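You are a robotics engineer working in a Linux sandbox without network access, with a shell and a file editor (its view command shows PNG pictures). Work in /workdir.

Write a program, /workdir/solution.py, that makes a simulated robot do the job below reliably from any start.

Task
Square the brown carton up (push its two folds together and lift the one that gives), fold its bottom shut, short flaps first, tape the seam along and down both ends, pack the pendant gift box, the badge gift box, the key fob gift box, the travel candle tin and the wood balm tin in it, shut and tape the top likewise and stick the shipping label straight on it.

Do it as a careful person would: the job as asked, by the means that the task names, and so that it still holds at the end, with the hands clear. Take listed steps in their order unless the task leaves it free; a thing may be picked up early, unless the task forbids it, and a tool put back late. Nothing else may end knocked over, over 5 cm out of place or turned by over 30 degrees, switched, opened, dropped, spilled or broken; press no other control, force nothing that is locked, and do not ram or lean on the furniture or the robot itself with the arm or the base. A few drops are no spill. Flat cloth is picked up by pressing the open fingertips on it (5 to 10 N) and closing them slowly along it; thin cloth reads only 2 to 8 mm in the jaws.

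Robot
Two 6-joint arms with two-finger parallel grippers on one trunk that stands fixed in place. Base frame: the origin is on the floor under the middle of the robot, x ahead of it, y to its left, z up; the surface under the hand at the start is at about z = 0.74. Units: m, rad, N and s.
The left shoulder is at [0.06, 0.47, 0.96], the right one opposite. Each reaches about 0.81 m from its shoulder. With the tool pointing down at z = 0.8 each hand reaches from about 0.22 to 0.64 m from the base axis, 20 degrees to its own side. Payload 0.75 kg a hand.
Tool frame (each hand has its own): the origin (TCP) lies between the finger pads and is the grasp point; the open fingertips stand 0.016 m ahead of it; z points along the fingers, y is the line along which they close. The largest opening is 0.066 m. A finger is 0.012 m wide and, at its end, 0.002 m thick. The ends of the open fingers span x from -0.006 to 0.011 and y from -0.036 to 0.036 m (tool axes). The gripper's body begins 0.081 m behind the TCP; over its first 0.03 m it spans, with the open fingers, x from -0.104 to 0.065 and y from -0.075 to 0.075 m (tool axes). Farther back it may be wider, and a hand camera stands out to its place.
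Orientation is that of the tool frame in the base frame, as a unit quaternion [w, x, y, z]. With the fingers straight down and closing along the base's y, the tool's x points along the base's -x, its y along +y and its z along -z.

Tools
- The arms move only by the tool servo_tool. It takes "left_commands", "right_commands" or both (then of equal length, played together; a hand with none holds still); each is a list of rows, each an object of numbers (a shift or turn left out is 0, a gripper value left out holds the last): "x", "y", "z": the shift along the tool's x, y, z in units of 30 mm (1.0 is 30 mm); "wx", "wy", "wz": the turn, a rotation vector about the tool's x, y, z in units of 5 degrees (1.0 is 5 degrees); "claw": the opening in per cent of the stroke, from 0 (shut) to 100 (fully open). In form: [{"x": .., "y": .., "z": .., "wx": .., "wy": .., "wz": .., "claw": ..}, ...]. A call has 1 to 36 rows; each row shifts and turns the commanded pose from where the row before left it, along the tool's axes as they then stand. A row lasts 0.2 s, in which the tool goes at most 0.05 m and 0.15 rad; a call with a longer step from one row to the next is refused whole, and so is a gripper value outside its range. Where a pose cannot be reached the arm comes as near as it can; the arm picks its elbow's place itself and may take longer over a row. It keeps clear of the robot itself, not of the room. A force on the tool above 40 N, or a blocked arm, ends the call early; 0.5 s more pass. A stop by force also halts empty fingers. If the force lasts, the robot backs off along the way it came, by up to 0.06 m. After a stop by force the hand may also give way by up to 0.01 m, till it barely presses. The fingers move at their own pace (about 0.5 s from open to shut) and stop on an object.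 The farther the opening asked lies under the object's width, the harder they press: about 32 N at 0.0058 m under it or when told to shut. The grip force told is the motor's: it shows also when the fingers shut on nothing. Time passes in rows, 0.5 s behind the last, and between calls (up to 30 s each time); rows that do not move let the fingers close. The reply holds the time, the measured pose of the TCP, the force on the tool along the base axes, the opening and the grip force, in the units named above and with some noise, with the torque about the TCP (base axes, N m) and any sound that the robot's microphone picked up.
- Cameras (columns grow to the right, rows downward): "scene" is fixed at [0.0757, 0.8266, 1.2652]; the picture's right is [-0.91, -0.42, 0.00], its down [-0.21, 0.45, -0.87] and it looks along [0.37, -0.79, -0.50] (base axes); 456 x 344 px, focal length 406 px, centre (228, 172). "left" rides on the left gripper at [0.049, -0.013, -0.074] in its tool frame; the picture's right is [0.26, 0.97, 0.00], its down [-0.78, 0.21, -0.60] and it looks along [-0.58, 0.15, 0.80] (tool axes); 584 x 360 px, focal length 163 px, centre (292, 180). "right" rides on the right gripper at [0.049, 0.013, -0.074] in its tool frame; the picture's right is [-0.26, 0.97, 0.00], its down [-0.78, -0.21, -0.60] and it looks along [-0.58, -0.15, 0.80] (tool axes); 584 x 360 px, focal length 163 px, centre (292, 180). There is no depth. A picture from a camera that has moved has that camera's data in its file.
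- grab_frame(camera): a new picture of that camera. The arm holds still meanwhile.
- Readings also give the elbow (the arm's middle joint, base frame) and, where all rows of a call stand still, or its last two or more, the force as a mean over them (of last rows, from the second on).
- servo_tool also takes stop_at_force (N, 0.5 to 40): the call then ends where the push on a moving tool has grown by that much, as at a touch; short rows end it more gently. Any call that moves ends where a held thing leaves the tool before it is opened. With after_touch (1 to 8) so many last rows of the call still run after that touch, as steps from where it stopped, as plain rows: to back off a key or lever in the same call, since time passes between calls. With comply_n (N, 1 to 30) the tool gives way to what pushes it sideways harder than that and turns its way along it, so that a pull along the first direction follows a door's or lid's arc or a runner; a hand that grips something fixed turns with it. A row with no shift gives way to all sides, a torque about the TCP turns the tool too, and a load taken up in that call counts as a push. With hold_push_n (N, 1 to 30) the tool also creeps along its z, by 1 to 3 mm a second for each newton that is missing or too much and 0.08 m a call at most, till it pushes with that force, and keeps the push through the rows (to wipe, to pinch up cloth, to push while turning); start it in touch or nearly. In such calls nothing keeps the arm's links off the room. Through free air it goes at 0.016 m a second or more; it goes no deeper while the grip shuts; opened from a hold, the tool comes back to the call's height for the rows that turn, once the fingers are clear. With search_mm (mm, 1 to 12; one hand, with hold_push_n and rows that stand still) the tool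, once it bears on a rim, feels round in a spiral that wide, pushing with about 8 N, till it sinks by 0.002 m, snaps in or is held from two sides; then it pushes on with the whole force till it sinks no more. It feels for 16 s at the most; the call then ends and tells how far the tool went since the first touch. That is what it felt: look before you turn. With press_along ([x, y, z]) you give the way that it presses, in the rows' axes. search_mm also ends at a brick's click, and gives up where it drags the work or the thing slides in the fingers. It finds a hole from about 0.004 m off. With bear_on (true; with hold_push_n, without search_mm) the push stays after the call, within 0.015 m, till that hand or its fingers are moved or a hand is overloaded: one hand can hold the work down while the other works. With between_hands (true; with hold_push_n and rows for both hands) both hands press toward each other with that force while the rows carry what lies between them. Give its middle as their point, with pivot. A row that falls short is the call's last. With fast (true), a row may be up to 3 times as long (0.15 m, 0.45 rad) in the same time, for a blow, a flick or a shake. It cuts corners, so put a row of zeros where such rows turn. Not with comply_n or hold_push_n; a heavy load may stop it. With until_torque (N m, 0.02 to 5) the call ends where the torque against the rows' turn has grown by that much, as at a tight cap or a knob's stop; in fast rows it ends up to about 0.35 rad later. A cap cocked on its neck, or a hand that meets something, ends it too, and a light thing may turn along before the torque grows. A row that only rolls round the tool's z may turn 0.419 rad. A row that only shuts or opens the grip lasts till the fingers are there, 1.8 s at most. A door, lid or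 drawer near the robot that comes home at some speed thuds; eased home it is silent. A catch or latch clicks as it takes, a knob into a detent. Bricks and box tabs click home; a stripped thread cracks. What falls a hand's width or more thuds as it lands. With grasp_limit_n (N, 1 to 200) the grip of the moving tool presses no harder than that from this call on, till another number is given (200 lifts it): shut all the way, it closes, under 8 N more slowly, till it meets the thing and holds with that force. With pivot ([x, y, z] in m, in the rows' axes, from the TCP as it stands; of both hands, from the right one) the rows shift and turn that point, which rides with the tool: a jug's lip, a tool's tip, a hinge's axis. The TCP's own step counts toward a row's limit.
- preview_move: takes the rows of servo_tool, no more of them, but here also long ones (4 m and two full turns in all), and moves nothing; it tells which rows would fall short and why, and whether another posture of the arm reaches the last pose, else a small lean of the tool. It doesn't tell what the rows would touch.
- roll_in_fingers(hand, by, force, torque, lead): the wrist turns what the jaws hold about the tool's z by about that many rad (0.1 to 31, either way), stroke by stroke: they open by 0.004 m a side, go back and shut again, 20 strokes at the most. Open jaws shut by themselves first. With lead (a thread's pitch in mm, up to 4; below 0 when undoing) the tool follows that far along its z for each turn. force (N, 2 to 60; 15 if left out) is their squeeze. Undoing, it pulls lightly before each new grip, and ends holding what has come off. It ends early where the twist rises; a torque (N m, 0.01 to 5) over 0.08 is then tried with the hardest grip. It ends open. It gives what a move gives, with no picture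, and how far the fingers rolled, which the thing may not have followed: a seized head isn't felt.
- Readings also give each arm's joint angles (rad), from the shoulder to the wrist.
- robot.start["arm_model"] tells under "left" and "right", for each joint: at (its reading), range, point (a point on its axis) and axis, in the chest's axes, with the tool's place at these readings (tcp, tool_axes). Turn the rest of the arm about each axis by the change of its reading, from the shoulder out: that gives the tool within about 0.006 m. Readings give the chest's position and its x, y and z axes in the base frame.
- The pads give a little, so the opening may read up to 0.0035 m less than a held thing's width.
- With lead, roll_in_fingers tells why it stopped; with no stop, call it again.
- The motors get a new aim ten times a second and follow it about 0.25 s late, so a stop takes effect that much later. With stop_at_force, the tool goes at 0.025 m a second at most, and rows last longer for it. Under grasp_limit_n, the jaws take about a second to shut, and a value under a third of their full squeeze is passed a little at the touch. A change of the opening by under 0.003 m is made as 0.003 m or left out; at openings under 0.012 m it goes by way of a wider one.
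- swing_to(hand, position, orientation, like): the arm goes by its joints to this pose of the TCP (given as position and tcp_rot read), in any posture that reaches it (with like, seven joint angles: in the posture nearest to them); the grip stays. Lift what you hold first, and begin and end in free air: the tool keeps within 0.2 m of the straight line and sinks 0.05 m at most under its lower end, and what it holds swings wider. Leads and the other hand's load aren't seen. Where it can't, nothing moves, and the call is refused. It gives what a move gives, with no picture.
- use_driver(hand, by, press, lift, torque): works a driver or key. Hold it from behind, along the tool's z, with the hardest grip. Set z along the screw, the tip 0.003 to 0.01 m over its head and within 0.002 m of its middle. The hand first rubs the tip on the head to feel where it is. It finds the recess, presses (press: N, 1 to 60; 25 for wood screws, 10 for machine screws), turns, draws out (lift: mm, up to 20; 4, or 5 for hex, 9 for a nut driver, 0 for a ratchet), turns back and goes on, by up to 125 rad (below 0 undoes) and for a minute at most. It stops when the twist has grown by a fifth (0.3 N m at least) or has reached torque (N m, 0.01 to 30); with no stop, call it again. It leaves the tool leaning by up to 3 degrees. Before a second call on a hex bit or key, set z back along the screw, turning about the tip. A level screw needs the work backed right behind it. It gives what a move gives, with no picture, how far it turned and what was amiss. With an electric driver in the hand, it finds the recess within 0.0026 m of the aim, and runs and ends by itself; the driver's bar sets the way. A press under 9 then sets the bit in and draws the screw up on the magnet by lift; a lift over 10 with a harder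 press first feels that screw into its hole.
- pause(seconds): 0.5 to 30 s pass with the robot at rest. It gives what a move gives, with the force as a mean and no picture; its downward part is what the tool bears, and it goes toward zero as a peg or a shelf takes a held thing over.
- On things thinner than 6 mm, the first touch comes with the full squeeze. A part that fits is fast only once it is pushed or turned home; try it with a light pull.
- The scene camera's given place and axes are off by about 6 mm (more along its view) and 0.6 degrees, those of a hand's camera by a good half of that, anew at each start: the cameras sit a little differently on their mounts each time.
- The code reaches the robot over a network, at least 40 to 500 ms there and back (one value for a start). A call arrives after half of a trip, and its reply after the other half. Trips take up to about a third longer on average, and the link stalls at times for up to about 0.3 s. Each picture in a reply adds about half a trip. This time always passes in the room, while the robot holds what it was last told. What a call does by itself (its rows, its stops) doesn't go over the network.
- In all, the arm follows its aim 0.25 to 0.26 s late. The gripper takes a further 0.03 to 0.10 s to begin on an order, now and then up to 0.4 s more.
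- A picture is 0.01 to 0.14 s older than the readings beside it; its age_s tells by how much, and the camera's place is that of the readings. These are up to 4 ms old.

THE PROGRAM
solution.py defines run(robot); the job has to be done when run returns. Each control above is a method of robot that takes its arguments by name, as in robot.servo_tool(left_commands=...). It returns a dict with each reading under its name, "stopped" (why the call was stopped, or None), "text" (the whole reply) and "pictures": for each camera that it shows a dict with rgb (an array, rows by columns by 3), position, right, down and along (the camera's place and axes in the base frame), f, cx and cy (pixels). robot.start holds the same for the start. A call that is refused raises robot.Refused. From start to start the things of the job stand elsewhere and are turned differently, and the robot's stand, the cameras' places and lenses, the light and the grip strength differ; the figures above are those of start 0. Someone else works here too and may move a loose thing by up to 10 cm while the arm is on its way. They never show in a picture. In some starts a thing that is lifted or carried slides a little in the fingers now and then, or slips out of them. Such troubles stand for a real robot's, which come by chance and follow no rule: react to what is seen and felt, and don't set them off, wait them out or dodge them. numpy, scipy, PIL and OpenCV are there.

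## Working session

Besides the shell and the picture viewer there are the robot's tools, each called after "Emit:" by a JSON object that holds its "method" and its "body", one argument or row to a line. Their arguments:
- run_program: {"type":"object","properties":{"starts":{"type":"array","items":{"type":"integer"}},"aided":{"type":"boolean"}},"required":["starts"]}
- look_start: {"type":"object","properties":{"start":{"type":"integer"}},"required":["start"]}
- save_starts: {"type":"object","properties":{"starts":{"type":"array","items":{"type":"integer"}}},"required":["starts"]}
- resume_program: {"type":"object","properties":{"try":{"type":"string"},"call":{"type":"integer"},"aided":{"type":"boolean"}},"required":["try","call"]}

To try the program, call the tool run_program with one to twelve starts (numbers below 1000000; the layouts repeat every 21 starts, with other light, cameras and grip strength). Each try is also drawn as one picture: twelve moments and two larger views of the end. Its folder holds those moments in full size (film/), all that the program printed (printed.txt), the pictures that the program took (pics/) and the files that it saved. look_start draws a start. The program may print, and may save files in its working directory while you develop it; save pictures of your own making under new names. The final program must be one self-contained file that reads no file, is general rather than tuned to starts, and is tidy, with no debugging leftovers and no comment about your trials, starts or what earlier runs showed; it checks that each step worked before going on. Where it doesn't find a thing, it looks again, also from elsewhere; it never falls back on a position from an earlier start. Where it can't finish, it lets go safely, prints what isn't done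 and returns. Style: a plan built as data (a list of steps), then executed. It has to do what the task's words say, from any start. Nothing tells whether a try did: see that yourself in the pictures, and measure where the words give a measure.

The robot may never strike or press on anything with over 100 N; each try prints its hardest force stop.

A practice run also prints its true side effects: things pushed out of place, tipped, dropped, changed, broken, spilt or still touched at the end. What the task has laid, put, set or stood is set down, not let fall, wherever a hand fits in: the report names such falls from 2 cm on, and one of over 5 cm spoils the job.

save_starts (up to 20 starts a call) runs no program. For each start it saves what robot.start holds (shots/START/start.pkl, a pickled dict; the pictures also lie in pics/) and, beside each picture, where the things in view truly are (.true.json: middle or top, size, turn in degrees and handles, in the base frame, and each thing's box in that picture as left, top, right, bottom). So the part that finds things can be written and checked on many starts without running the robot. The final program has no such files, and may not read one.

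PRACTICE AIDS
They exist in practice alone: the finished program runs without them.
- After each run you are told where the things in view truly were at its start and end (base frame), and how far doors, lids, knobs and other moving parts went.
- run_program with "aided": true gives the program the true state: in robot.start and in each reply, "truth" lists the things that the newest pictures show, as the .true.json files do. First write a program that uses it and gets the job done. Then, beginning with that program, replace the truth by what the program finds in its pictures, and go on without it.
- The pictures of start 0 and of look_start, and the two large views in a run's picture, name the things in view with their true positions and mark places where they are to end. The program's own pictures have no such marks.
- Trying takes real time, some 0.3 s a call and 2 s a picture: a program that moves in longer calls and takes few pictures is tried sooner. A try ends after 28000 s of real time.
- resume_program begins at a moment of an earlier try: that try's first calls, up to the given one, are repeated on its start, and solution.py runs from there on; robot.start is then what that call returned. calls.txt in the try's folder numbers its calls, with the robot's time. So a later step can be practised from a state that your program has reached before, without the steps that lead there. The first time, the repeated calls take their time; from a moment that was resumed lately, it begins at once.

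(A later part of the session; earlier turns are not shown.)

Emit:
{"method": "run_program", "body": {
  "starts": [9,11,22,31,3,12],
  "aided": true
}}

```text
start 9: the program ran to its end; ended at 1206 s after 726 calls; force stops 1, the hardest at 40 N; side effects: none; picture: runs/102_start9/film.png
truly, at the start (base frame, m): brown carton middle [0.425, 0.105, 0.742], turned -90.0 degrees; pendant gift box middle [0.31, 0.295, 0.753], turned -86.0 degrees; brown carton inside top [0.38, 0.105, 0.818], turned -90.0 degrees; badge gift box middle [0.315, 0.39, 0.756], turned -96.0 degrees; key fob gift box middle [0.395, 0.3, 0.751], turned -93.0 degrees; travel candle tin middle [0.405, 0.4, 0.759], turned -90.0 degrees; wood balm tin middle [0.435, -0.39, 0.752], turned -90.0 degrees; shipping label middle [0.54, 0.34, 0.815], turned -90.0 degrees; brown carton back bottom flap middle [0.336, -0.045, 0.751], turned to 0.0 degrees (shut 90.0, open 0.0); brown carton front bottom flap middle [0.336, 0.105, 0.742], turned to 0.0 degrees (shut 90.0, open 0.0); brown carton back wall middle [0.425, -0.045, 0.751], turned to 178.0 degrees (shut 90.0, open 0.0); brown carton left bottom flap middle [0.34, 0.14, 0.748], turned to 0.0 degrees (shut 90.0, open 0.0); brown carton left wall middle [0.425, 0.14, 0.748], turned to 2.0 degrees (shut 90.0, open 0.0); brown carton back top flap middle [0.514, -0.045, 0.751], turned to 0.0 degrees (shut 90.0, open 0.0); label feeder middle [0.566, 0.34, 0.777], turned -90.0 degrees; brown carton front top flap middle [0.514, 0.105, 0.742], turned to 0.0 degrees (shut 90.0, open 0.0)
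truly, at the end (base frame, m): brown carton middle [0.455, -0.019, 0.792], turned -41.0 degrees; shipping label middle [0.427, -0.055, 0.845], turned -131.0 degrees; red tape gun middle [0.45, -0.278, 0.769], turned 6.0 degrees; label feeder middle [0.566, 0.34, 0.777], turned -90.0 degrees; brown carton back wall middle [0.359, -0.139, 0.792], turned to 92.4 degrees (shut 90.0, open 0.0); brown carton back top flap middle [0.384, -0.11, 0.843], turned to 90.3 degrees (shut 90.0, open 0.0); brown carton right top flap middle [0.462, -0.129, 0.834], turned to 97.5 degrees (shut 90.0, open 0.0); brown carton right wall middle [0.491, -0.153, 0.792], turned to 87.6 degrees (shut 90.0, open 0.0); brown carton front top flap middle [0.43, -0.048, 0.843], turned to 90.4 degrees (shut 90.0, open 0.0); brown carton left top flap middle [0.352, -0.029, 0.836], turned to 94.4 degrees (shut 90.0, open 0.0)
truly, parts that move: brown carton back bottom flap turns from 90 (shut) to 0 (open) degrees: 0 at the start, 0 to 90.7 on the way, 90.1 at the end; brown carton front bottom flap turns from 90 (shut) to 0 (open) degrees: 0 at the start, 0 to 90.6 on the way, 90.3 at the end; brown carton back wall turns from 90 (shut) to 0 (open) degrees: 178 at the start, 45 to 178 on the way, 92.4 at the end; brown carton left bottom flap turns from 90 (shut) to 0 (open) degrees: 0 at the start, 0 to 172 on the way, 95.8 at the end; brown carton left wall turns from 90 (shut) to 0 (open) degrees: 2 at the start, 2 to 135 on the way, 87.6 at the end; brown carton back top flap turns from 90 (shut) to 0 (open) degrees: 0 at the start, -80.9 to 90.5 on the way, 90.3 at the end; brown carton front top flap turns from 90 (shut) to 0 (open) degrees: 0 at the start, -78.3 to 90.5 on the way, 90.4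 at the end; brown carton left top flap turns from 90 (shut) to 0 (open) degrees: 0 at the start, 0 to 172 on the way, 94.4 at the end
 [0] m0.94 m0.94 h5.1 h7.4 span 2 m0.94 [1] >> 82  front [0.414, -0.015, 0.742] yaw 0.0 tilt 0 est [419.1 -15.7 742. ] -0.8 76 w 76.6
 z2,3 m0.96 [2] >> 97  c 374,1,866 y-1 e 5,-1,-0 -0.0 w 89.2
    # 105 STOP row 1 (left hand): the held thing left the tool; the commanded pose is now
Could not fold the bottom's short flaps: a short flap is not in the jaws.
   FAILED at call 109 ['fold_short_flaps:1164']
 >> 110  c 376,1,867 y-1 e 3,-1,-1 0.2 w 89.4 lb 169 rb 172
 m0.85 m0.93 [3] >> 146  c 411,-78,866 y47 e 3,-4,-0 0.4 w 88.5 lb 99 rb 105
 m0.89 [4]R43/f4/g22.0 R26/f3/g22.0 R6/f3/g22.0 5/f5/g23.0 7/f5/g24.3 R4/f7/g25.5 R27/f3/g25.5 R43/f3/g25.5  m0.86 [5] m0.93 [6] z1,1 m0.88 [7] z3,0 m0.86 [8] >> 340  c 361,48,792 y-1 e 5,-1,1 -1.3 w 87.6 lb 96
 m0.89 [9]   low 0.97 1 m0.76   shows 0.79 I penda t 0 33,-2,-35 [10]   low 0.62 0 m0.84   shows 0.92 I badge t 1 -36,-0,-32 [11]   low 0.62 0 m0.77   shows 0.79 I key f t 1 -27,0,-5 [12]   low 1.00 0 m0.80   shows 0.96 I trave t 0 38,-2,-3 [13]   low 0.87 0 m0.80   shows 0.78 I wood  t 1 -21,8,18 [14] >> 497  c 361,47,792 y-1 e 2,3,1 -1.0 w 87.6 lb 96 ft -38 bb 91 bt -40
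 m0.93 [15] >> 515  c 414,-76,792 y47 e 2,-4,0 -0.7 w 87.6 lb 96 lt 94 ft -38 bt -40 rb 101
 m0.89 [16]R45/f4/g22.0 R26/f3/g22.0 R15/f1/g22.0     # 576 STOP row 4 (right hand): the force on the tool passed its limit at 40 N (the re
R7/f7/g24.0 24/f7/g25.0 23/f9/g26.5 23/f11/g28.5 R44/f4/g26.5  m0.91 [17]   feeder 0.92 m0.95   hanging [-0.8  0.2  0.5 -3.2] 1.00
 [18]   lying [-1.1  1.2  0.2] 1.00
 m0.83   lying [-0.8 -0.6  0.7] 1.00
   L 725  427,-55,845 yaw -131.0 tilt 0 size 76,114,0 z 844,845 feeder 566,340,777 -90.0 tip 350,162,1031 miss -0,-1,1 F -4,2,-1 g66.0
 [19] >> 726  c 407,-79,792 y50 e 3,-3,1 -0.8 w 87.6 lt 94

start 11: the program ran to its end; ended at 1108 s after 713 calls; force stops 0; side effects: none; picture: runs/102_start11/film.png
truly, at the start (base frame, m): brown carton middle [0.425, 0.105, 0.742], turned -90.0 degrees; pendant gift box middle [0.31, 0.295, 0.753], turned -86.0 degrees; brown carton inside top [0.38, 0.105, 0.818], turned -90.0 degrees; badge gift box middle [0.315, 0.39, 0.756], turned -96.0 degrees; key fob gift box middle [0.395, 0.3, 0.751], turned -93.0 degrees; travel candle tin middle [0.405, 0.4, 0.759], turned -90.0 degrees; wood balm tin middle [0.435, -0.39, 0.752], turned -90.0 degrees; shipping label middle [0.54, 0.34, 0.815], turned -90.0 degrees; brown carton back bottom flap middle [0.336, -0.045, 0.751], turned to 0.0 degrees (shut 90.0, open 0.0); brown carton back wall middle [0.425, -0.045, 0.751], turned to 178.0 degrees (shut 90.0, open 0.0); brown carton front bottom flap middle [0.336, 0.105, 0.742], turned to 0.0 degrees (shut 90.0, open 0.0); brown carton back top flap middle [0.514, -0.045, 0.751], turned to 0.0 degrees (shut 90.0, open 0.0); brown carton left bottom flap middle [0.34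, 0.14, 0.748], turned to 0.0 degrees (shut 90.0, open 0.0); label feeder middle [0.566, 0.34, 0.777], turned -90.0 degrees; brown carton left wall middle [0.425, 0.14, 0.748], turned to 2.0 degrees (shut 90.0, open 0.0); brown carton front top flap middle [0.514, 0.105, 0.742], turned to 0.0 degrees (shut 90.0, open 0.0)
truly, at the end (base frame, m): brown carton middle [0.459, -0.021, 0.792], turned -41.0 degrees; shipping label middle [0.436, -0.055, 0.845], turned -130.0 degrees; red tape gun middle [0.459, -0.272, 0.769], turned 7.0 degrees; label feeder middle [0.566, 0.34, 0.777], turned -90.0 degrees; brown carton back wall middle [0.363, -0.141, 0.792], turned to 92.5 degrees (shut 90.0, open 0.0); brown carton back top flap middle [0.388, -0.112, 0.843], turned to 90.5 degrees (shut 90.0, open 0.0); brown carton front top flap middle [0.434, -0.05, 0.843], turned to 90.5 degrees (shut 90.0, open 0.0); brown carton left top flap middle [0.356, -0.031, 0.833], turned to 98.6 degrees (shut 90.0, open 0.0)
truly, parts that move: brown carton back bottom flap turns from 90 (shut) to 0 (open) degrees: 0 at the start, 0 to 90.5 on the way, 90.3 at the end; brown carton back wall turns from 90 (shut) to 0 (open) degrees: 178 at the start, 45 to 178 on the way, 92.5 at the end; brown carton front bottom flap turns from 90 (shut) to 0 (open) degrees: 0 at the start, 0 to 90.5 on the way, 90.2 at the end; brown carton back top flap turns from 90 (shut) to 0 (open) degrees: 0 at the start, -77.5 to 90.7 on the way, 90.5 at the end; brown carton left bottom flap turns from 90 (shut) to 0 (open) degrees: 0 at the start, 0 to 172 on the way, 93.1 at the end; brown carton left wall turns from 90 (shut) to 0 (open) degrees: 2 at the start, 2 to 135 on the way, 87.5 at the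 end; brown carton front top flap turns from 90 (shut) to 0 (open) degrees: 0 at the start, -75.5 to 90.5 on the way, 90.5 at the end; brown carton left top flap turns from 90 (shut) to 0 (open) degrees: 0 at the start, 0 to 172 on the way, 98.6 at the end
 [0] m1.00 m0.99 h7.0 span 3 m0.92 [1] >> 82  front [0.418, -0.016, 0.742] yaw -1.0 tilt 0 est [415.6 -10.1 742. ] -0.9 77 w 77.2
 z2,3 m0.91 [2] >> 97  c 383,-2,866 y-1 e -2,4,-0 0.8 w 88.1
    # 105 STOP row 1 (right hand): the held thing left the tool; the commanded pose is no
 m0.94 [3] >> 118  c 416,-82,866 y48 e 1,5,-0 0.7 w 88.3
 m0.93 [4]R42/f4/g21.9 R27/f1/g21.9 R6/f3/g21.9 R5/f7/g23.2 R26/f3/g23.2 R44/f4/g23.2  m0.93 [5] m0.91 [6] z2,3 m0.87 [7] z-0,1 m0.90 [8] >> 300  c 367,45,792 y-1 e -3,3,1 -0.7 w 87.5 lb 93
 m0.85 [9]   low 0.49 1 m0.78   shows 0.72 I penda t 0 35,-1,-35 [10]   low 0.50 1 m0.79   shows 0.85 I badge t 0 -33,-2,-32 [11]   low 0.66 4 m0.77   shows 0.69 I key f t 0 -27,-1,-5 [12]    # MOVED travel ca 391 405,400,759 -90.0 -> 392 372,438,759 -91.0
    # MOVED travel ca 392 372,438,759 -91.0 -> 393 344,469,759 -93.0
   low 0.00 0Could not pack the travel candle tin: the travel candle tin has been moved.
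   FAILED at call 394 ['pack:1545', 'pick:1528']
 >> 395  c 367,45,792 y-1 e -4,0,1 -0.2 w 87.5 lb 93 ft -36 bt -38
 m0.90   low 1.00 1 m0.80   shows 0.92 I trave t 0 39,-1,-3 [13]   low 0.80 0 m0.76   shows 0.67 I wood  t 0 -21,4,18 [14] >> 469  c 367,44,792 y-1 e -3,3,1 -0.7 w 87.5 lb 93 ft -36 bt -38
    # 477 STOP row 1 (right hand): the held thing left the tool; the commanded pose is no
Could not fold the top's short flaps: a short flap is not in the jaws.
   FAILED at call 481 ['fold_short_flaps:1164']
 >> 482  c 366,46,792 y-2 e -2,1,0 -0.1 w 87.5 lb 93 lt 172 ft -36 rb 93 rt 169
 m0.72 m0.92 [15] >> 522  c 418,-79,792 y48 e 1,4,1 -0.5 w 87.5 lt 99 ft -36 bt -37 rb 93 rt 105
 m0.85 [16]R47/f2/g21.9 R27/f2/g21.9 R10/f3/g21.9 R5/f7/g23.0 R25/f5/g23.2 R42/f4/g23.2  m0.89 [17]   feeder 0.89 m0.93   hanging [-2.1  2.6 -0.1 -1.7] 0.98
   hanging [1.9 0.5 0.1 0.6] 1.00
 [18]   lying [2.5 2.5 0.6] 1.01
 m0.90   lying [3.7 0.9 1.3] 1.00
   L 712  436,-55,845 yaw -130.0 tilt 1 size 76,114,0 z 844,845 feeder 566,340,777 -90.0 tip 350,163,1030 miss -0,-1,0 F -4,2,-2 g65.9
 [19] >> 713  c 411,-81,792 y50 e 1,4,1 -0.2 w 87.5 lt 99 rt 105

start 22: the program ran to its end; ended at 366 s after 257 calls; force stops 6, the hardest at 46 N; side effects: none; picture: runs/102_start22/film.png
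truly, at the start (base frame, m): brown carton middle [0.396, 0.104, 0.742], turned -77.0 degrees; pendant gift box middle [0.313, 0.293, 0.753], turned -87.0 degrees; brown carton inside top [0.353, 0.094, 0.818], turned -77.0 degrees; badge gift box middle [0.294, 0.399, 0.756], turned -114.0 degrees; key fob gift box middle [0.428, 0.289, 0.751], turned -84.0 degrees; travel candle tin middle [0.387, 0.386, 0.759], turned -90.0 degrees; wood balm tin middle [0.414, -0.441, 0.752], turned -93.0 degrees; shipping label middle [0.516, 0.389, 0.815], turned -98.0 degrees; brown carton back bottom flap middle [0.345, -0.062, 0.751], turned to 0.0 degrees (shut 90.0, open 0.0); brown carton front bottom flap middle [0.31, 0.084, 0.742], turned to 0.0 degrees (shut 90.0, open 0.0); brown carton left bottom flap middle [0.306, 0.119, 0.748], turned to 0.0 degrees (shut 90.0, open 0.0); brown carton back wall middle [0.431, -0.041, 0.751], turned to 178.0 degrees (shut 90.0, open 0.0); brown carton left wall middle [0.388, 0.139, 0.748], turned to 2.0 degrees (shut 90.0, open 0.0); label feeder middle [0.542, 0.386, 0.777], turned -98.0 degrees; brown carton back top flap middle [0.518, -0.021, 0.751], turned to 0.0 degrees (shut 90.0, open 0.0); brown carton front top flap middle [0.483, 0.125, 0.742], turned to 0.0 degrees (shut 90.0, open 0.0)
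truly, at the end (base frame, m): brown carton middle [0.335, -0.118, 0.866], turned -42.0 degrees; pendant gift box middle [0.313, 0.293, 0.753], turned -87.0 degrees; badge gift box middle [0.294, 0.399, 0.756], turned -114.0 degrees; key fob gift box middle [0.43, 0.29, 0.751], turned -82.0 degrees; travel candle tin middle [0.387, 0.386, 0.759], turned -90.0 degrees; wood balm tin middle [0.414, -0.441, 0.752], turned -93.0 degrees; shipping label middle [0.516, 0.389, 0.815], turned -98.0 degrees; label feeder middle [0.542, 0.386, 0.777], turned -98.0 degrees; brown carton front bottom flap middle [0.355, -0.095, 0.94], turned to 53.3 degrees (shut 90.0, open 0.0); brown carton right bottom flap middle [0.445, -0.111, 0.909], turned to 96.9 degrees (shut 90.0, open 0.0); brown carton right wall middle [0.472, -0.138, 0.866], turned to 87.4 degrees (shut 90.0, open 0.0); red tape gun middle [0.574, -0.248, 0.827], turned 136.0 degrees; brown carton front top flap middle [0.335, -0.117, 0.778], turned to 1.1 degrees (shut 90.0, open 0.0); brown carton right top flap middle [0.471, -0.137, 0.782], turned to 1.4 degrees (shut 90.0, open 0.0); brown carton back bottom flap middle [0.422, -0.031, 0.94], turned to 53.4 degrees (shut 90.0, open 0.0); brown carton left bottom flap middle [0.333, -0.014, 0.91], turned to 95.5 degrees (shut 90.0, open 0.0)
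truly, parts that move: brown carton back bottom flap turns from 90 (shut) to 0 (open) degrees: 0 at the start, 0 to 90.5 on the way, 53.4 at the end; brown carton front bottom flap turns from 90 (shut) to 0 (open) degrees: 0 at the start, 0 to 90.5 on the way, 53.3 at the end; brown carton left bottom flap turns from 90 (shut) to 0 (open) degrees: 0 at the start, 0 to 172 on the way, 95.5 at the end; brown carton back wall turns from 90 (shut) to 0 (open) degrees: 178 at the start, 45 to 178 on the way, 92.6 at the end; brown carton left wall turns from 90 (shut) to 0 (open) degrees: 2 at the start, 2 to 135 on the way, 87.4 at the end; brown carton back top flap turns from 90 (shut) to 0 (open) degrees: 0 at the start, -1.1 to 1.1 on the way, 1.1 at the end; brown carton front top flap turns from 90 (shut) to 0 (open) degrees: 0 at the start, 0 to 1.4 on the way, 1.1 at the end; brown carton left top flap turns from 90 (shut) to 0 (open) degrees: 0 at the start, 0 to 0 on the way, -0 at the end
 [0] m1.01 m1.02 h6.6 span 0 m0.85 [1] >> 74  front [0.421, -0.014, 0.742] yaw 6.0 tilt 0 est [424.6  -9.3 742. ] 5.8 76 w 76.7
 z1,13    # 78 STOP row 1 (right hand): the force on the tool passed its limit at 46 N (the re
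 m0.89 [2] >> 92  c 374,-1,866 y-1 e 3,4,-0 -0.2 w 90.4
 m0.90 [3] >> 110  c 409,-81,866 y48 e 4,-0,-0 1.0 w 89.1 lb 96
 m0.89 [4]    # 146 STOP row 1 (right hand): the force on the tool passed its limit at 40 N (the re
R44/f3/g21.7 R25/f4/g21.7 R8/f4/g21.7     # 176 STOP row 5 (right hand): the force on the tool passed its limit at 40 N (the re
    # 179 STOP row 5 (right hand): the force on the tool passed its limit at 40 N (the re
    # 182 STOP row 5 (right hand): the force on the tool passed its limit at 40 N (the re
    # 185 STOP row 5 (right hand): the force on the tool passed its limit at 40 N (the re
Could not tape the bottom: stopped in row 5 (right hand): the force on the tool passed its limit at 40 N (the readings are from after the stop); the commanded pose is now the measured one.
   FAILED at call 187 ['tape:1467', 'lay_strip:1426', 'move:756', 'play:1791', 'play:743']
 >> 188  c 410,-82,866 y48 e 5,3,-0 2.2 w 87.4 bb 83 lb 96 fb 84
 m0.91Could not tape the bottom: the red tape gun is not to be found.
   FAILED at call 221 ['tape:1467', 'lay_strip:1421', 'take_gun:1270', 'approach:934', 'locate:927', 'search:923']
 >> 222  c 393,-68,866 y48 e 5,-1,-0 1.5 w 87.4 lb 96
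 m0.92Could not tape the bottom: the red tape gun is not to be found.
   FAILED at call 248 ['tape:1467', 'lay_strip:1419', 'locate:927', 'search:923']
 >> 249  c 389,-63,866 y47 e 4,-1,-0 1.3 w 87.4 bb 53 lb 96 fb 53
GAVE UP

start 31: the program ran to its end; ended at 1059 s after 692 calls; force stops 0; side effects: none; picture: runs/102_start31/film.png
truly, at the start (base frame, m): brown carton middle [0.425, 0.105, 0.742], turned -90.0 degrees; pendant gift box middle [0.31, 0.295, 0.753], turned -86.0 degrees; brown carton inside top [0.38, 0.105, 0.818], turned -90.0 degrees; badge gift box middle [0.315, 0.39, 0.756], turned -96.0 degrees; key fob gift box middle [0.395, 0.3, 0.751], turned -93.0 degrees; travel candle tin middle [0.405, 0.4, 0.759], turned -90.0 degrees; wood balm tin middle [0.435, -0.39, 0.752], turned -90.0 degrees; shipping label middle [0.54, 0.34, 0.815], turned -90.0 degrees; brown carton back bottom flap middle [0.336, -0.045, 0.751], turned to 0.0 degrees (shut 90.0, open 0.0); label feeder middle [0.566, 0.34, 0.777], turned -90.0 degrees; brown carton back wall middle [0.425, -0.045, 0.751], turned to 178.0 degrees (shut 90.0, open 0.0); brown carton front bottom flap middle [0.336, 0.105, 0.742], turned to 0.0 degrees (shut 90.0, open 0.0); brown carton left bottom flap middle [0.34, 0.14, 0.748], turned to 0.0 degrees (shut 90.0, open 0.0); brown carton left wall middle [0.425, 0.14, 0.748], turned to 2.0 degrees (shut 90.0, open 0.0); brown carton left top flap middle [0.51, 0.14, 0.748], turned to 0.0 degrees (shut 90.0, open 0.0); brown carton back top flap middle [0.514, -0.045, 0.751], turned to 0.0 degrees (shut 90.0, open 0.0)
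truly, at the end (base frame, m): brown carton middle [0.454, -0.02, 0.792], turned -41.0 degrees; shipping label middle [0.425, -0.056, 0.845], turned -132.0 degrees; red tape gun middle [0.45, -0.283, 0.769], turned 5.0 degrees; label feeder middle [0.566, 0.34, 0.777], turned -90.0 degrees; brown carton back wall middle [0.358, -0.14, 0.792], turned to 92.5 degrees (shut 90.0, open 0.0); brown carton back top flap middle [0.383, -0.111, 0.843], turned to 90.3 degrees (shut 90.0, open 0.0); brown carton right top flap middle [0.46, -0.13, 0.834], turned to 97.0 degrees (shut 90.0, open 0.0); brown carton right wall middle [0.49, -0.154, 0.792], turned to 87.5 degrees (shut 90.0, open 0.0); brown carton back bottom flap middle [0.383, -0.111, 0.742], turned to 90.0 degrees (shut 90.0, open 0.0); brown carton front top flap middle [0.429, -0.049, 0.843], turned to 90.5 degrees (shut 90.0, open 0.0); brown carton left top flap middle [0.351, -0.03, 0.834], turned to 97.2 degrees (shut 90.0, open 0.0)
truly, parts that move: brown carton back bottom flap turns from 90 (shut) to 0 (open) degrees: 0 at the start, 0 to 90.5 on the way, 90 at the end; brown carton back wall turns from 90 (shut) to 0 (open) degrees: 178 at the start, 45 to 178 on the way, 92.5 at the end; brown carton front bottom flap turns from 90 (shut) to 0 (open) degrees: 0 at the start, 0 to 90.5 on the way, 90 at the end; brown carton left bottom flap turns from 90 (shut) to 0 (open) degrees: 0 at the start, 0 to 172 on the way, 92.4 at the end; brown carton left wall turns from 90 (shut) to 0 (open) degrees: 2 at the start, 2 to 135 on the way, 87.5 at the end; brown carton left top flap turns from 90 (shut) to 0 (open) degrees: 0 at the start, 0 to 172 on the way, 97.2 at the end; brown carton back top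 flap turns from 90 (shut) to 0 (open) degrees: 0 at the start, -79 to 90.5 on the way, 90.3 at the end; brown carton front top flap turns from 90 (shut) to 0 (open) degrees: 0 at the start, -79.3 to 90.5 on the way, 90.5 at the end
 [0] m1.00 m1.02 h5.2 h6.9 span 3 m0.97 [1] >> 87  front [0.413, -0.016, 0.742] yaw -1.0 tilt 0 est [418.9 -13.4 742. ] -0.9 77 w 77.9
 z3,2 m1.00 [2] >> 102  c 375,-1,866 y0 e 6,0,-0 0.2 w 89.1
 m0.86 [3] >> 120  c 407,-81,866 y48 e 6,-3,-0 0.4 w 88.5 lb 96 rb 96
 m0.85 [4]R49/f1/g21.8 R26/f3/g21.8 R10/f3/g21.8 R7/f5/g22.0 R24/f4/g22.1 R43/f4/g22.0  m0.84 [5] m0.90 [6] z2,0 m0.86 [7] z2,-0 m0.84 [8] >> 297  c 356,47,792 y-0 e 7,1,1 -1.0 w 87.5 lb 92
 m0.88 [9]    # MOVED pendant g 310 310,295,753 -86.0 -> 311 296,249,753 -86.0
    # MOVED pendant g 311 296,249,753 -86.0 -> 312 292,233,753 -86.0
   low 0.00 5Could not pack the pendant gift box: the pendant gift box has been moved.
   FAILED at call 314 ['pack:1545', 'pick:1528']
 >> 315  c 358,46,792 y0 e 6,1,1 -0.6 w 87.5 lb 92 bt -38
 m0.90   low 0.96 0 m0.75   shows 0.75 I penda t 0 35,1,-35 [10]   low 0.57 1 m0.76   shows 0.87 I badge t 0 -29,-3,-32 [11]   low 0.75 1 m0.71   shows 0.75 I key f t 0 -23,1,-5 [12]   low 1.00 0 m0.74   shows 0.87 I trave t 27 43,-2,6 [13]   low 0.80 0 m0.73   shows 0.69 I wood  t 0 -15,7,18 [14] >> 481  c 358,46,792 y0 e 7,1,0 -0.8 w 87.5 lb 92 ft -38 bt -38 rb 92
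    # 489 STOP row 1 (right hand): the held thing left the tool; the commanded pose is no
 m0.89 [15] >> 502  c 412,-79,792 y47 e 6,-2,1 -0.4 w 87.5 ft -38 bt -38 rb 92
 m0.83 [16]R45/f3/g21.8 R27/f3/g21.8 R11/f3/g21.8 R11/f1/g21.8 R25/f4/g22.0 R43/f4/g22.0  m0.84 [17]   feeder 0.94 m0.87   hanging [ 1.8  4.1  1.3 -4.7] 1.00
   hanging [-1.1  0.8 -0.2 -5. ] 1.00
 [18]   lying [-0.1  0.3 -0.4] 1.00
 m0.76   lying [-0.5 -0.8  0.1] 1.00
   L 691  425,-56,845 yaw -132.0 tilt 0 size 76,114,0 z 844,845 feeder 566,340,777 -90.0 tip 349,163,1029 miss -1,-0,-1 F -4,3,-1 g66.1
 [19] >> 692  c 406,-80,792 y49 e 4,-2,1 -1.4 w 87.5

start 3: the program ran to its end; ended at 1239 s after 697 calls; force stops 2, the hardest at 40 N; side effects: none; picture: runs/102_start3/film.png
truly, at the start (base frame, m): brown carton middle [0.391, 0.121, 0.742], turned -74.0 degrees; pendant gift box middle [0.346, 0.309, 0.753], turned -72.0 degrees; brown carton inside top [0.349, 0.109, 0.818], turned -74.0 degrees; badge gift box middle [0.292, 0.403, 0.756], turned -103.0 degrees; key fob gift box middle [0.441, 0.336, 0.751], turned -98.0 degrees; travel candle tin middle [0.418, 0.423, 0.759], turned -100.0 degrees; wood balm tin middle [0.551, -0.4, 0.752], turned -93.0 degrees; shipping label middle [0.555, 0.34, 0.815], turned -60.0 degrees; brown carton back bottom flap middle [0.348, -0.047, 0.751], turned to 0.0 degrees (shut 90.0, open 0.0); brown carton front bottom flap middle [0.306, 0.097, 0.742], turned to 0.0 degrees (shut 90.0, open 0.0); brown carton left bottom flap middle [0.3, 0.131, 0.748], turned to 0.0 degrees (shut 90.0, open 0.0); brown carton back wall middle [0.433, -0.023, 0.751], turned to 178.0 degrees (shut 90.0, open 0.0); label feeder middle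 [0.577, 0.353, 0.777], turned -60.0 degrees; brown carton left wall middle [0.382, 0.155, 0.748], turned to 2.0 degrees (shut 90.0, open 0.0); brown carton left top flap middle [0.463, 0.179, 0.748], turned to 0.0 degrees (shut 90.0, open 0.0); brown carton front top flap middle [0.477, 0.146, 0.742], turned to 0.0 degrees (shut 90.0, open 0.0)
truly, at the end (base frame, m): brown carton middle [0.459, -0.017, 0.792], turned -41.0 degrees; shipping label middle [0.434, -0.051, 0.845], turned -130.0 degrees; red tape gun middle [0.445, -0.281, 0.769], turned 5.0 degrees; label feeder middle [0.577, 0.353, 0.777], turned -60.0 degrees; brown carton back wall middle [0.363, -0.137, 0.792], turned to 92.5 degrees (shut 90.0, open 0.0); brown carton back top flap middle [0.388, -0.108, 0.843], turned to 90.3 degrees (shut 90.0, open 0.0); brown carton front top flap middle [0.434, -0.045, 0.843], turned to 90.5 degrees (shut 90.0, open 0.0); brown carton left top flap middle [0.356, -0.027, 0.835], turned to 96.5 degrees (shut 90.0, open 0.0)
truly, parts that move: brown carton back bottom flap turns from 90 (shut) to 0 (open) degrees: 0 at the start, 0 to 90.5 on the way, 90.2 at the end; brown carton front bottom flap turns from 90 (shut) to 0 (open) degrees: 0 at the start, 0 to 90.5 on the way, 90.2 at the end; brown carton left bottom flap turns from 90 (shut) to 0 (open) degrees: 0 at the start, 0 to 172 on the way, 92.6 at the end; brown carton back wall turns from 90 (shut) to 0 (open) degrees: 178 at the start, 45 to 178 on the way, 92.5 at the end; brown carton left wall turns from 90 (shut) to 0 (open) degrees: 2 at the start, 2 to 135 on the way, 87.5 at the end; brown carton left top flap turns from 90 (shut) to 0 (open) degrees: 0 at the start, 0 to 172 on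 the way, 96.5 at the end; brown carton front top flap turns from 90 (shut) to 0 (open) degrees: 0 at the start, -78.1 to 90.5 on the way, 90.5 at the end; brown carton back top flap turns from 90 (shut) to 0 (open) degrees: 0 at the start, -81.2 to 90.5 on the way, 90.3 at the end
 [0] m1.06 m1.00 h7.8 span 3 m0.96 [1] >> 79  front [0.415, -0.015, 0.742] yaw 1.0 tilt 0 est [415.8 -15.  742. ] 0.2 79 w 79.4
 z2,1 m1.06 [2] >> 94  c 381,-0,866 y1 e 1,-1,-0 -0.3 w 88.3
 m0.91 [3] >> 112  c 411,-78,866 y48 e 0,-0,-0 0.5 w 88.6 lb 96
 m0.83 [4]R43/f4/g21.7 R33/f1/g21.7 R6/f4/g21.7     # 172 STOP row 5 (right hand): the force on the tool passed its limit at 40 N (the re
R6/f4/g22.0 R27/f4/g22.0 R43/f4/g22.0  m0.82 [5] m0.92 [6] z2,2 m0.95 [7] z2,1 m0.94 [8] >> 291  c 360,48,792 y1 e 1,-1,1 -1.3 w 87.5 lb 93
 m0.90 [9]    # MOVED pendant g 304 346,309,753 -72.0 -> 305 292,327,753 -71.0
    # MOVED pendant g 305 292,327,753 -71.0 -> 306 279,332,753 -70.0
   low 0.00 0Could not pack the pendant gift box: the pendant gift box has been moved.
   FAILED at call 307 ['pack:1545', 'pick:1528']
 >> 308  c 359,47,792 y0 e -0,-0,0 -1.0 w 87.5 lb 93
 m0.89   low 0.48 2 m0.72   shows 0.75 I penda t 0 36,-0,-35 [10]   low 0.48 0 m0.68   shows 0.92 I badge t 0 -33,1,-32 [11]   low 0.60 1 m0.64   shows 0.80 I key f t 0 -25,0,-5 [12]   low 1.00 1 m0.71   shows 0.87 I trave t 0 42,-1,-3 [13]   low 0.90 0 m0.85   shows 0.68 I wood  t 0 -20,3,18 [14] >> 476  c 359,47,792 y0 e -1,2,1 -1.3 w 87.5 lb 93 ft -39 bt -40
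    # 484 STOP row 1 (right hand): the held thing left the tool; the commanded pose is no
 m0.88 [15] >> 497  c 417,-77,792 y48 e 0,-1,0 -0.9 w 87.5 lb 93 ft -38 bt -40 rb 94 rt 96
 m0.88 [16]R45/f3/g21.7 R28/f3/g21.7 R9/f3/g21.7     # 559 STOP row 6 (right hand): the force on the tool passed its limit at 40 N (the re
R5/f4/g22.0 R26/f5/g22.0 R47/f3/g22.0  m0.88 [17]   feeder 0.79 m0.91   hanging [-3.2 -2.8 -0.4 -3.9] 1.00
   hanging [-1.2  0.6  0.3 -2.9] 1.00
 [18]   lying [2.1 2.2 0.4] 1.00
 m0.84   lying [ 1.6 -0.3  1.5] 1.00
   L 696  434,-51,845 yaw -130.0 tilt 0 size 76,114,0 z 844,845 feeder 577,353,777 -60.0 tip 350,162,1031 miss 0,-1,1 F -4,2,-1 g66.1
 [19] >> 697  c 411,-77,792 y50 e 1,-0,1 -1.2 w 87.5 lt 96 rt 96

start 12: the program ran to its end; ended at 287 s after 184 calls; force stops 4, the hardest at 51 N; side effects: none; picture: runs/102_start12/film.png
truly, at the start (base frame, m): brown carton middle [0.425, 0.105, 0.742], turned -90.0 degrees; pendant gift box middle [0.31, 0.295, 0.753], turned -86.0 degrees; brown carton inside top [0.38, 0.105, 0.818], turned -90.0 degrees; badge gift box middle [0.315, 0.39, 0.756], turned -96.0 degrees; key fob gift box middle [0.395, 0.3, 0.751], turned -93.0 degrees; travel candle tin middle [0.405, 0.4, 0.759], turned -90.0 degrees; wood balm tin middle [0.435, -0.39, 0.752], turned -90.0 degrees; shipping label middle [0.54, 0.34, 0.815], turned -90.0 degrees; brown carton back bottom flap middle [0.336, -0.045, 0.751], turned to 0.0 degrees (shut 90.0, open 0.0); brown carton back wall middle [0.425, -0.045, 0.751], turned to 178.0 degrees (shut 90.0, open 0.0); brown carton front bottom flap middle [0.336, 0.105, 0.742], turned to 0.0 degrees (shut 90.0, open 0.0); brown carton back top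 flap middle [0.514, -0.045, 0.751], turned to 0.0 degrees (shut 90.0, open 0.0); brown carton left bottom flap middle [0.34, 0.14, 0.748], turned to 0.0 degrees (shut 90.0, open 0.0); label feeder middle [0.566, 0.34, 0.777], turned -90.0 degrees; brown carton left wall middle [0.425, 0.14, 0.748], turned to 2.0 degrees (shut 90.0, open 0.0); brown carton front top flap middle [0.514, 0.105, 0.742], turned to 0.0 degrees (shut 90.0, open 0.0)
truly, at the end (base frame, m): brown carton middle [0.284, -0.174, 0.866], turned -55.0 degrees; pendant gift box middle [0.31, 0.295, 0.753], turned -86.0 degrees; brown carton inside top [0.347, -0.13, 0.911], turned -55.0 degrees; badge gift box middle [0.315, 0.39, 0.756], turned -96.0 degrees; key fob gift box middle [0.395, 0.3, 0.751], turned -93.0 degrees; travel candle tin middle [0.405, 0.4, 0.759], turned -90.0 degrees; wood balm tin middle [0.435, -0.39, 0.752], turned -90.0 degrees; shipping label middle [0.54, 0.34, 0.815], turned -90.0 degrees; brown carton right wall middle [0.41, -0.22, 0.866], turned to 91.3 degrees (shut 90.0, open 0.0); brown carton right bottom flap middle [0.387, -0.19, 0.909], turned to 96.4 degrees (shut 90.0, open 0.0); brown carton front bottom flap middle [0.309, -0.156, 0.94], turned to 53.4 degrees (shut 90.0, open 0.0); brown carton right top flap middle [0.41, -0.221, 0.782], turned to -0.0 degrees (shut 90.0, open 0.0); red tape gun middle [0.449, -0.283, 0.769], turned 5.0 degrees; brown carton front top flap middle [0.284, -0.174, 0.778], turned to -0.0 degrees (shut 90.0, open 0.0); label feeder middle [0.566, 0.34, 0.777], turned -90.0 degrees; brown carton back bottom flap middle [0.41, -0.082, 0.955], turned to -2.6 degrees (shut 90.0, open 0.0)
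truly, parts that move: brown carton back bottom flap turns from 90 (shut) to 0 (open) degrees: 0 at the start, -17.3 to 25.8 on the way, -2.6 at the end; brown carton back wall turns from 90 (shut) to 0 (open) degrees: 178 at the start, 45 to 178 on the way, 88.7 at the end; brown carton front bottom flap turns from 90 (shut) to 0 (open) degrees: 0 at the start, 0 to 90.9 on the way, 53.4 at the end; brown carton back top flap turns from 90 (shut) to 0 (open) degrees: 0 at the start, -2.6 to 2 on the way, 1.1 at the end; brown carton left bottom flap turns from 90 (shut) to 0 (open) degrees: 0 at the start, 0 to 172 on the way, 98 at the end; brown carton left wall turns from 90 (shut) to 0 (open) degrees: 2 at the start, 2 to 135 on the way, 91.3 at the end; brown carton front top flap turns from 90 (shut) to 0 (open) degrees: 0 at the start, -0.9 to 1.3 on the way, -0 at the end; brown carton left top flap turns from 90 (shut) to 0 (open) degrees: 0 at the start, 0 to 0 on the way, 0 at the end
 [0] m1.03 m1.02 h8.6 span 2 m0.96 [1] >> 78  front [0.416, -0.011, 0.742] yaw 1.0 tilt 0 est [415.  -15.7 742. ] 0.5 78 w 78.1
 z0,2 m0.99 [2] >> 93  c 382,4,866 y1 e -1,-5,-0 -0.2 w 88.1
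 m0.95 [3] >> 111  c 415,-74,866 y47 e -4,-2,-0 0.1 w 88.5
 m0.77 [4]    # 132 STOP row 2 (right hand): the force on the tool passed its limit at 41 N (the re
    # 135 STOP row 5 (right hand): the force on the tool passed its limit at 51 N (the re
    # 138 STOP row 4 (right hand): the force on the tool passed its limit at 50 N (the re
    # 141 STOP row 4 (right hand): the force on the tool passed its limit at 50 N (the re
Could not tape the bottom: stopped in row 4 (right hand): the force on the tool passed its limit at 50 N (the readings are from after the stop); the commanded pose is now the measured one.
   FAILED at call 143 ['tape:1467', 'lay_strip:1421', 'take_gun:1273', 'move:756', 'play:1791', 'play:743']
 >> 144  c 357,-131,866 y43 e 19,-2,-0 6.4 w 88.0 lb 102 fb 91 bb -13 rb 96
 m0.53Could not tape the bottom: the carton does not look as it should.
   FAILED at call 162 ['track:906']
 >> 163  c 346,-129,866 y35 e 26,-7,-0 14.2 w 91.3 fb 53 bb -3 rb 96
 m0.55Could not tape the bottom: the carton does not look as it should.
   FAILED at call 175 ['track:906']
 >> 176  c 346,-129,866 y35 e 26,-7,-0 14.2 w 91.3 fb 53 bb -3 rb 96
GAVE UP
```

```bash
cd /workdir; sed -n 100,112p runs/102_start9/calls.txt | cut -c1-220; echo; cat w/lg.py; python3 w/lg.py 102_start9 100 110
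```

```text
100 177.7 s servo_tool
101 180.1 s servo_tool
102 182.6 s servo_tool
103 184.1 s servo_tool
104 186.4 s servo_tool
105 188.0 s servo_tool
106 189.0 s swing_to
107 190.0 s swing_to
108 191.0 s servo_tool
109 191.9 s servo_tool
110 192.1 s grab_frame
111 193.2 s swing_to
112 194.5 s servo_tool

exec(open('/workdir/w/lib.py').read())
run,a,b=sys.argv[1],int(sys.argv[2]),int(sys.argv[3]);hs=sys.argv[4] if len(sys.argv)>4 else 'lr'
d=rd(run)
tm={int(l.split()[0]):float(l.split()[1]) for l in open(d+'/calls.txt') if l[0].isdigit()}
for e in pickle.load(open(d+'/log.pkl','rb')):
    if a<=e['n']<=b and e['h'][0] in hs:
        T=forward(e['h'],e['got']);G=forward(e['h'],e['q'])
        print(e['n'],tm.get(e['n']),e['h'][0],(place(T)*1e3).round(),'miss',((place(T)-place(G))*1e3).round(),np.degrees(rotvec(T@inv(G))).round(1),'push',np.round(e['push'],0),'F',np.round(e['F'],0),e.get('gap',''))
100 177.7 l [389.  81. 962.] miss [6. 5. 1.] [-0.1  0.3  0.7] push [0. 0. 0.] F [-5.  7.  1.] 0.0
100 177.7 r [389. -84. 962.] miss [ 8. -8.  2.] [ 0.  -0.1 -1. ] push [0. 0. 0.] F [-5. -8.  2.] 0.0
101 180.1 l [381.  69. 904.] miss [-2. -5.  5.] [-0.7  0.1 -0.1] push [0. 0. 0.] F [-4.  2.  2.] 0.0
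101 180.1 r [382. -71. 906.] miss [1. 4. 7.] [ 1.3 -0.4  0.1] push [0. 0. 0.] F [-3. -0.  3.] 0.0
102 182.6 l [382.  96. 975.] miss [-1. -0.  1.] [-0.  -0.1 -0.3] push [0. 0. 0.] F [-5.  4. -2.] 0.0
102 182.6 r [381. -98. 975.] miss [ 1. -2.  1.] [ 0.3 -0.   0.2] push [0. 0. 0.] F [-4. -5. -2.] 0.0
103 184.1 l [382.  97. 959.] miss [-2.  1. -0.] [ 0.1 -0.  -0.4] push [0. 0. 0.] F [ 1. -0.  2.] 56.3
103 184.1 r [381. -99. 959.] miss [ 1. -2. -0.] [-0.  -0.2  0.2] push [0. 0. 0.] F [0. 1. 3.] 55.8
104 186.4 l [382.  95. 891.] miss [-1. -2.  3.] [-0.4  0.1 -0.3] push [0. 0. 0.] F [ 1. -0.  5.] 56.5
104 186.4 r [381. -96. 891.] miss [1. 1. 4.] [ 0.5 -0.1  0.3] push [0. 0. 0.] F [1. 0. 5.] 56.0
108 191.0 l [380. 100. 888.] miss [-3. -3.  1.] [-0.3  0.  -0.7] push [0. 0. 0.] F [-4.  2.  0.] 27.0
108 191.0 r [ 380. -103.  889.] miss [0. 0. 1.] [ 0.1 -0.2 -0.3] push [0. 0. 0.] F [1. 2. 2.] 26.0
109 191.9 l [385. 109. 887.] miss [ 2.  3. -0.] [ 0.   0.1 -0.1] push [0. 0. 0.] F [-4.  6.  1.] 11.0
109 191.9 r [ 383. -109.  887.] miss [ 3. -2. -0.] [-0.1 -0.1 -0.5] push [0. 0. 0.] F [-4. -7. -1.] 8.5
```

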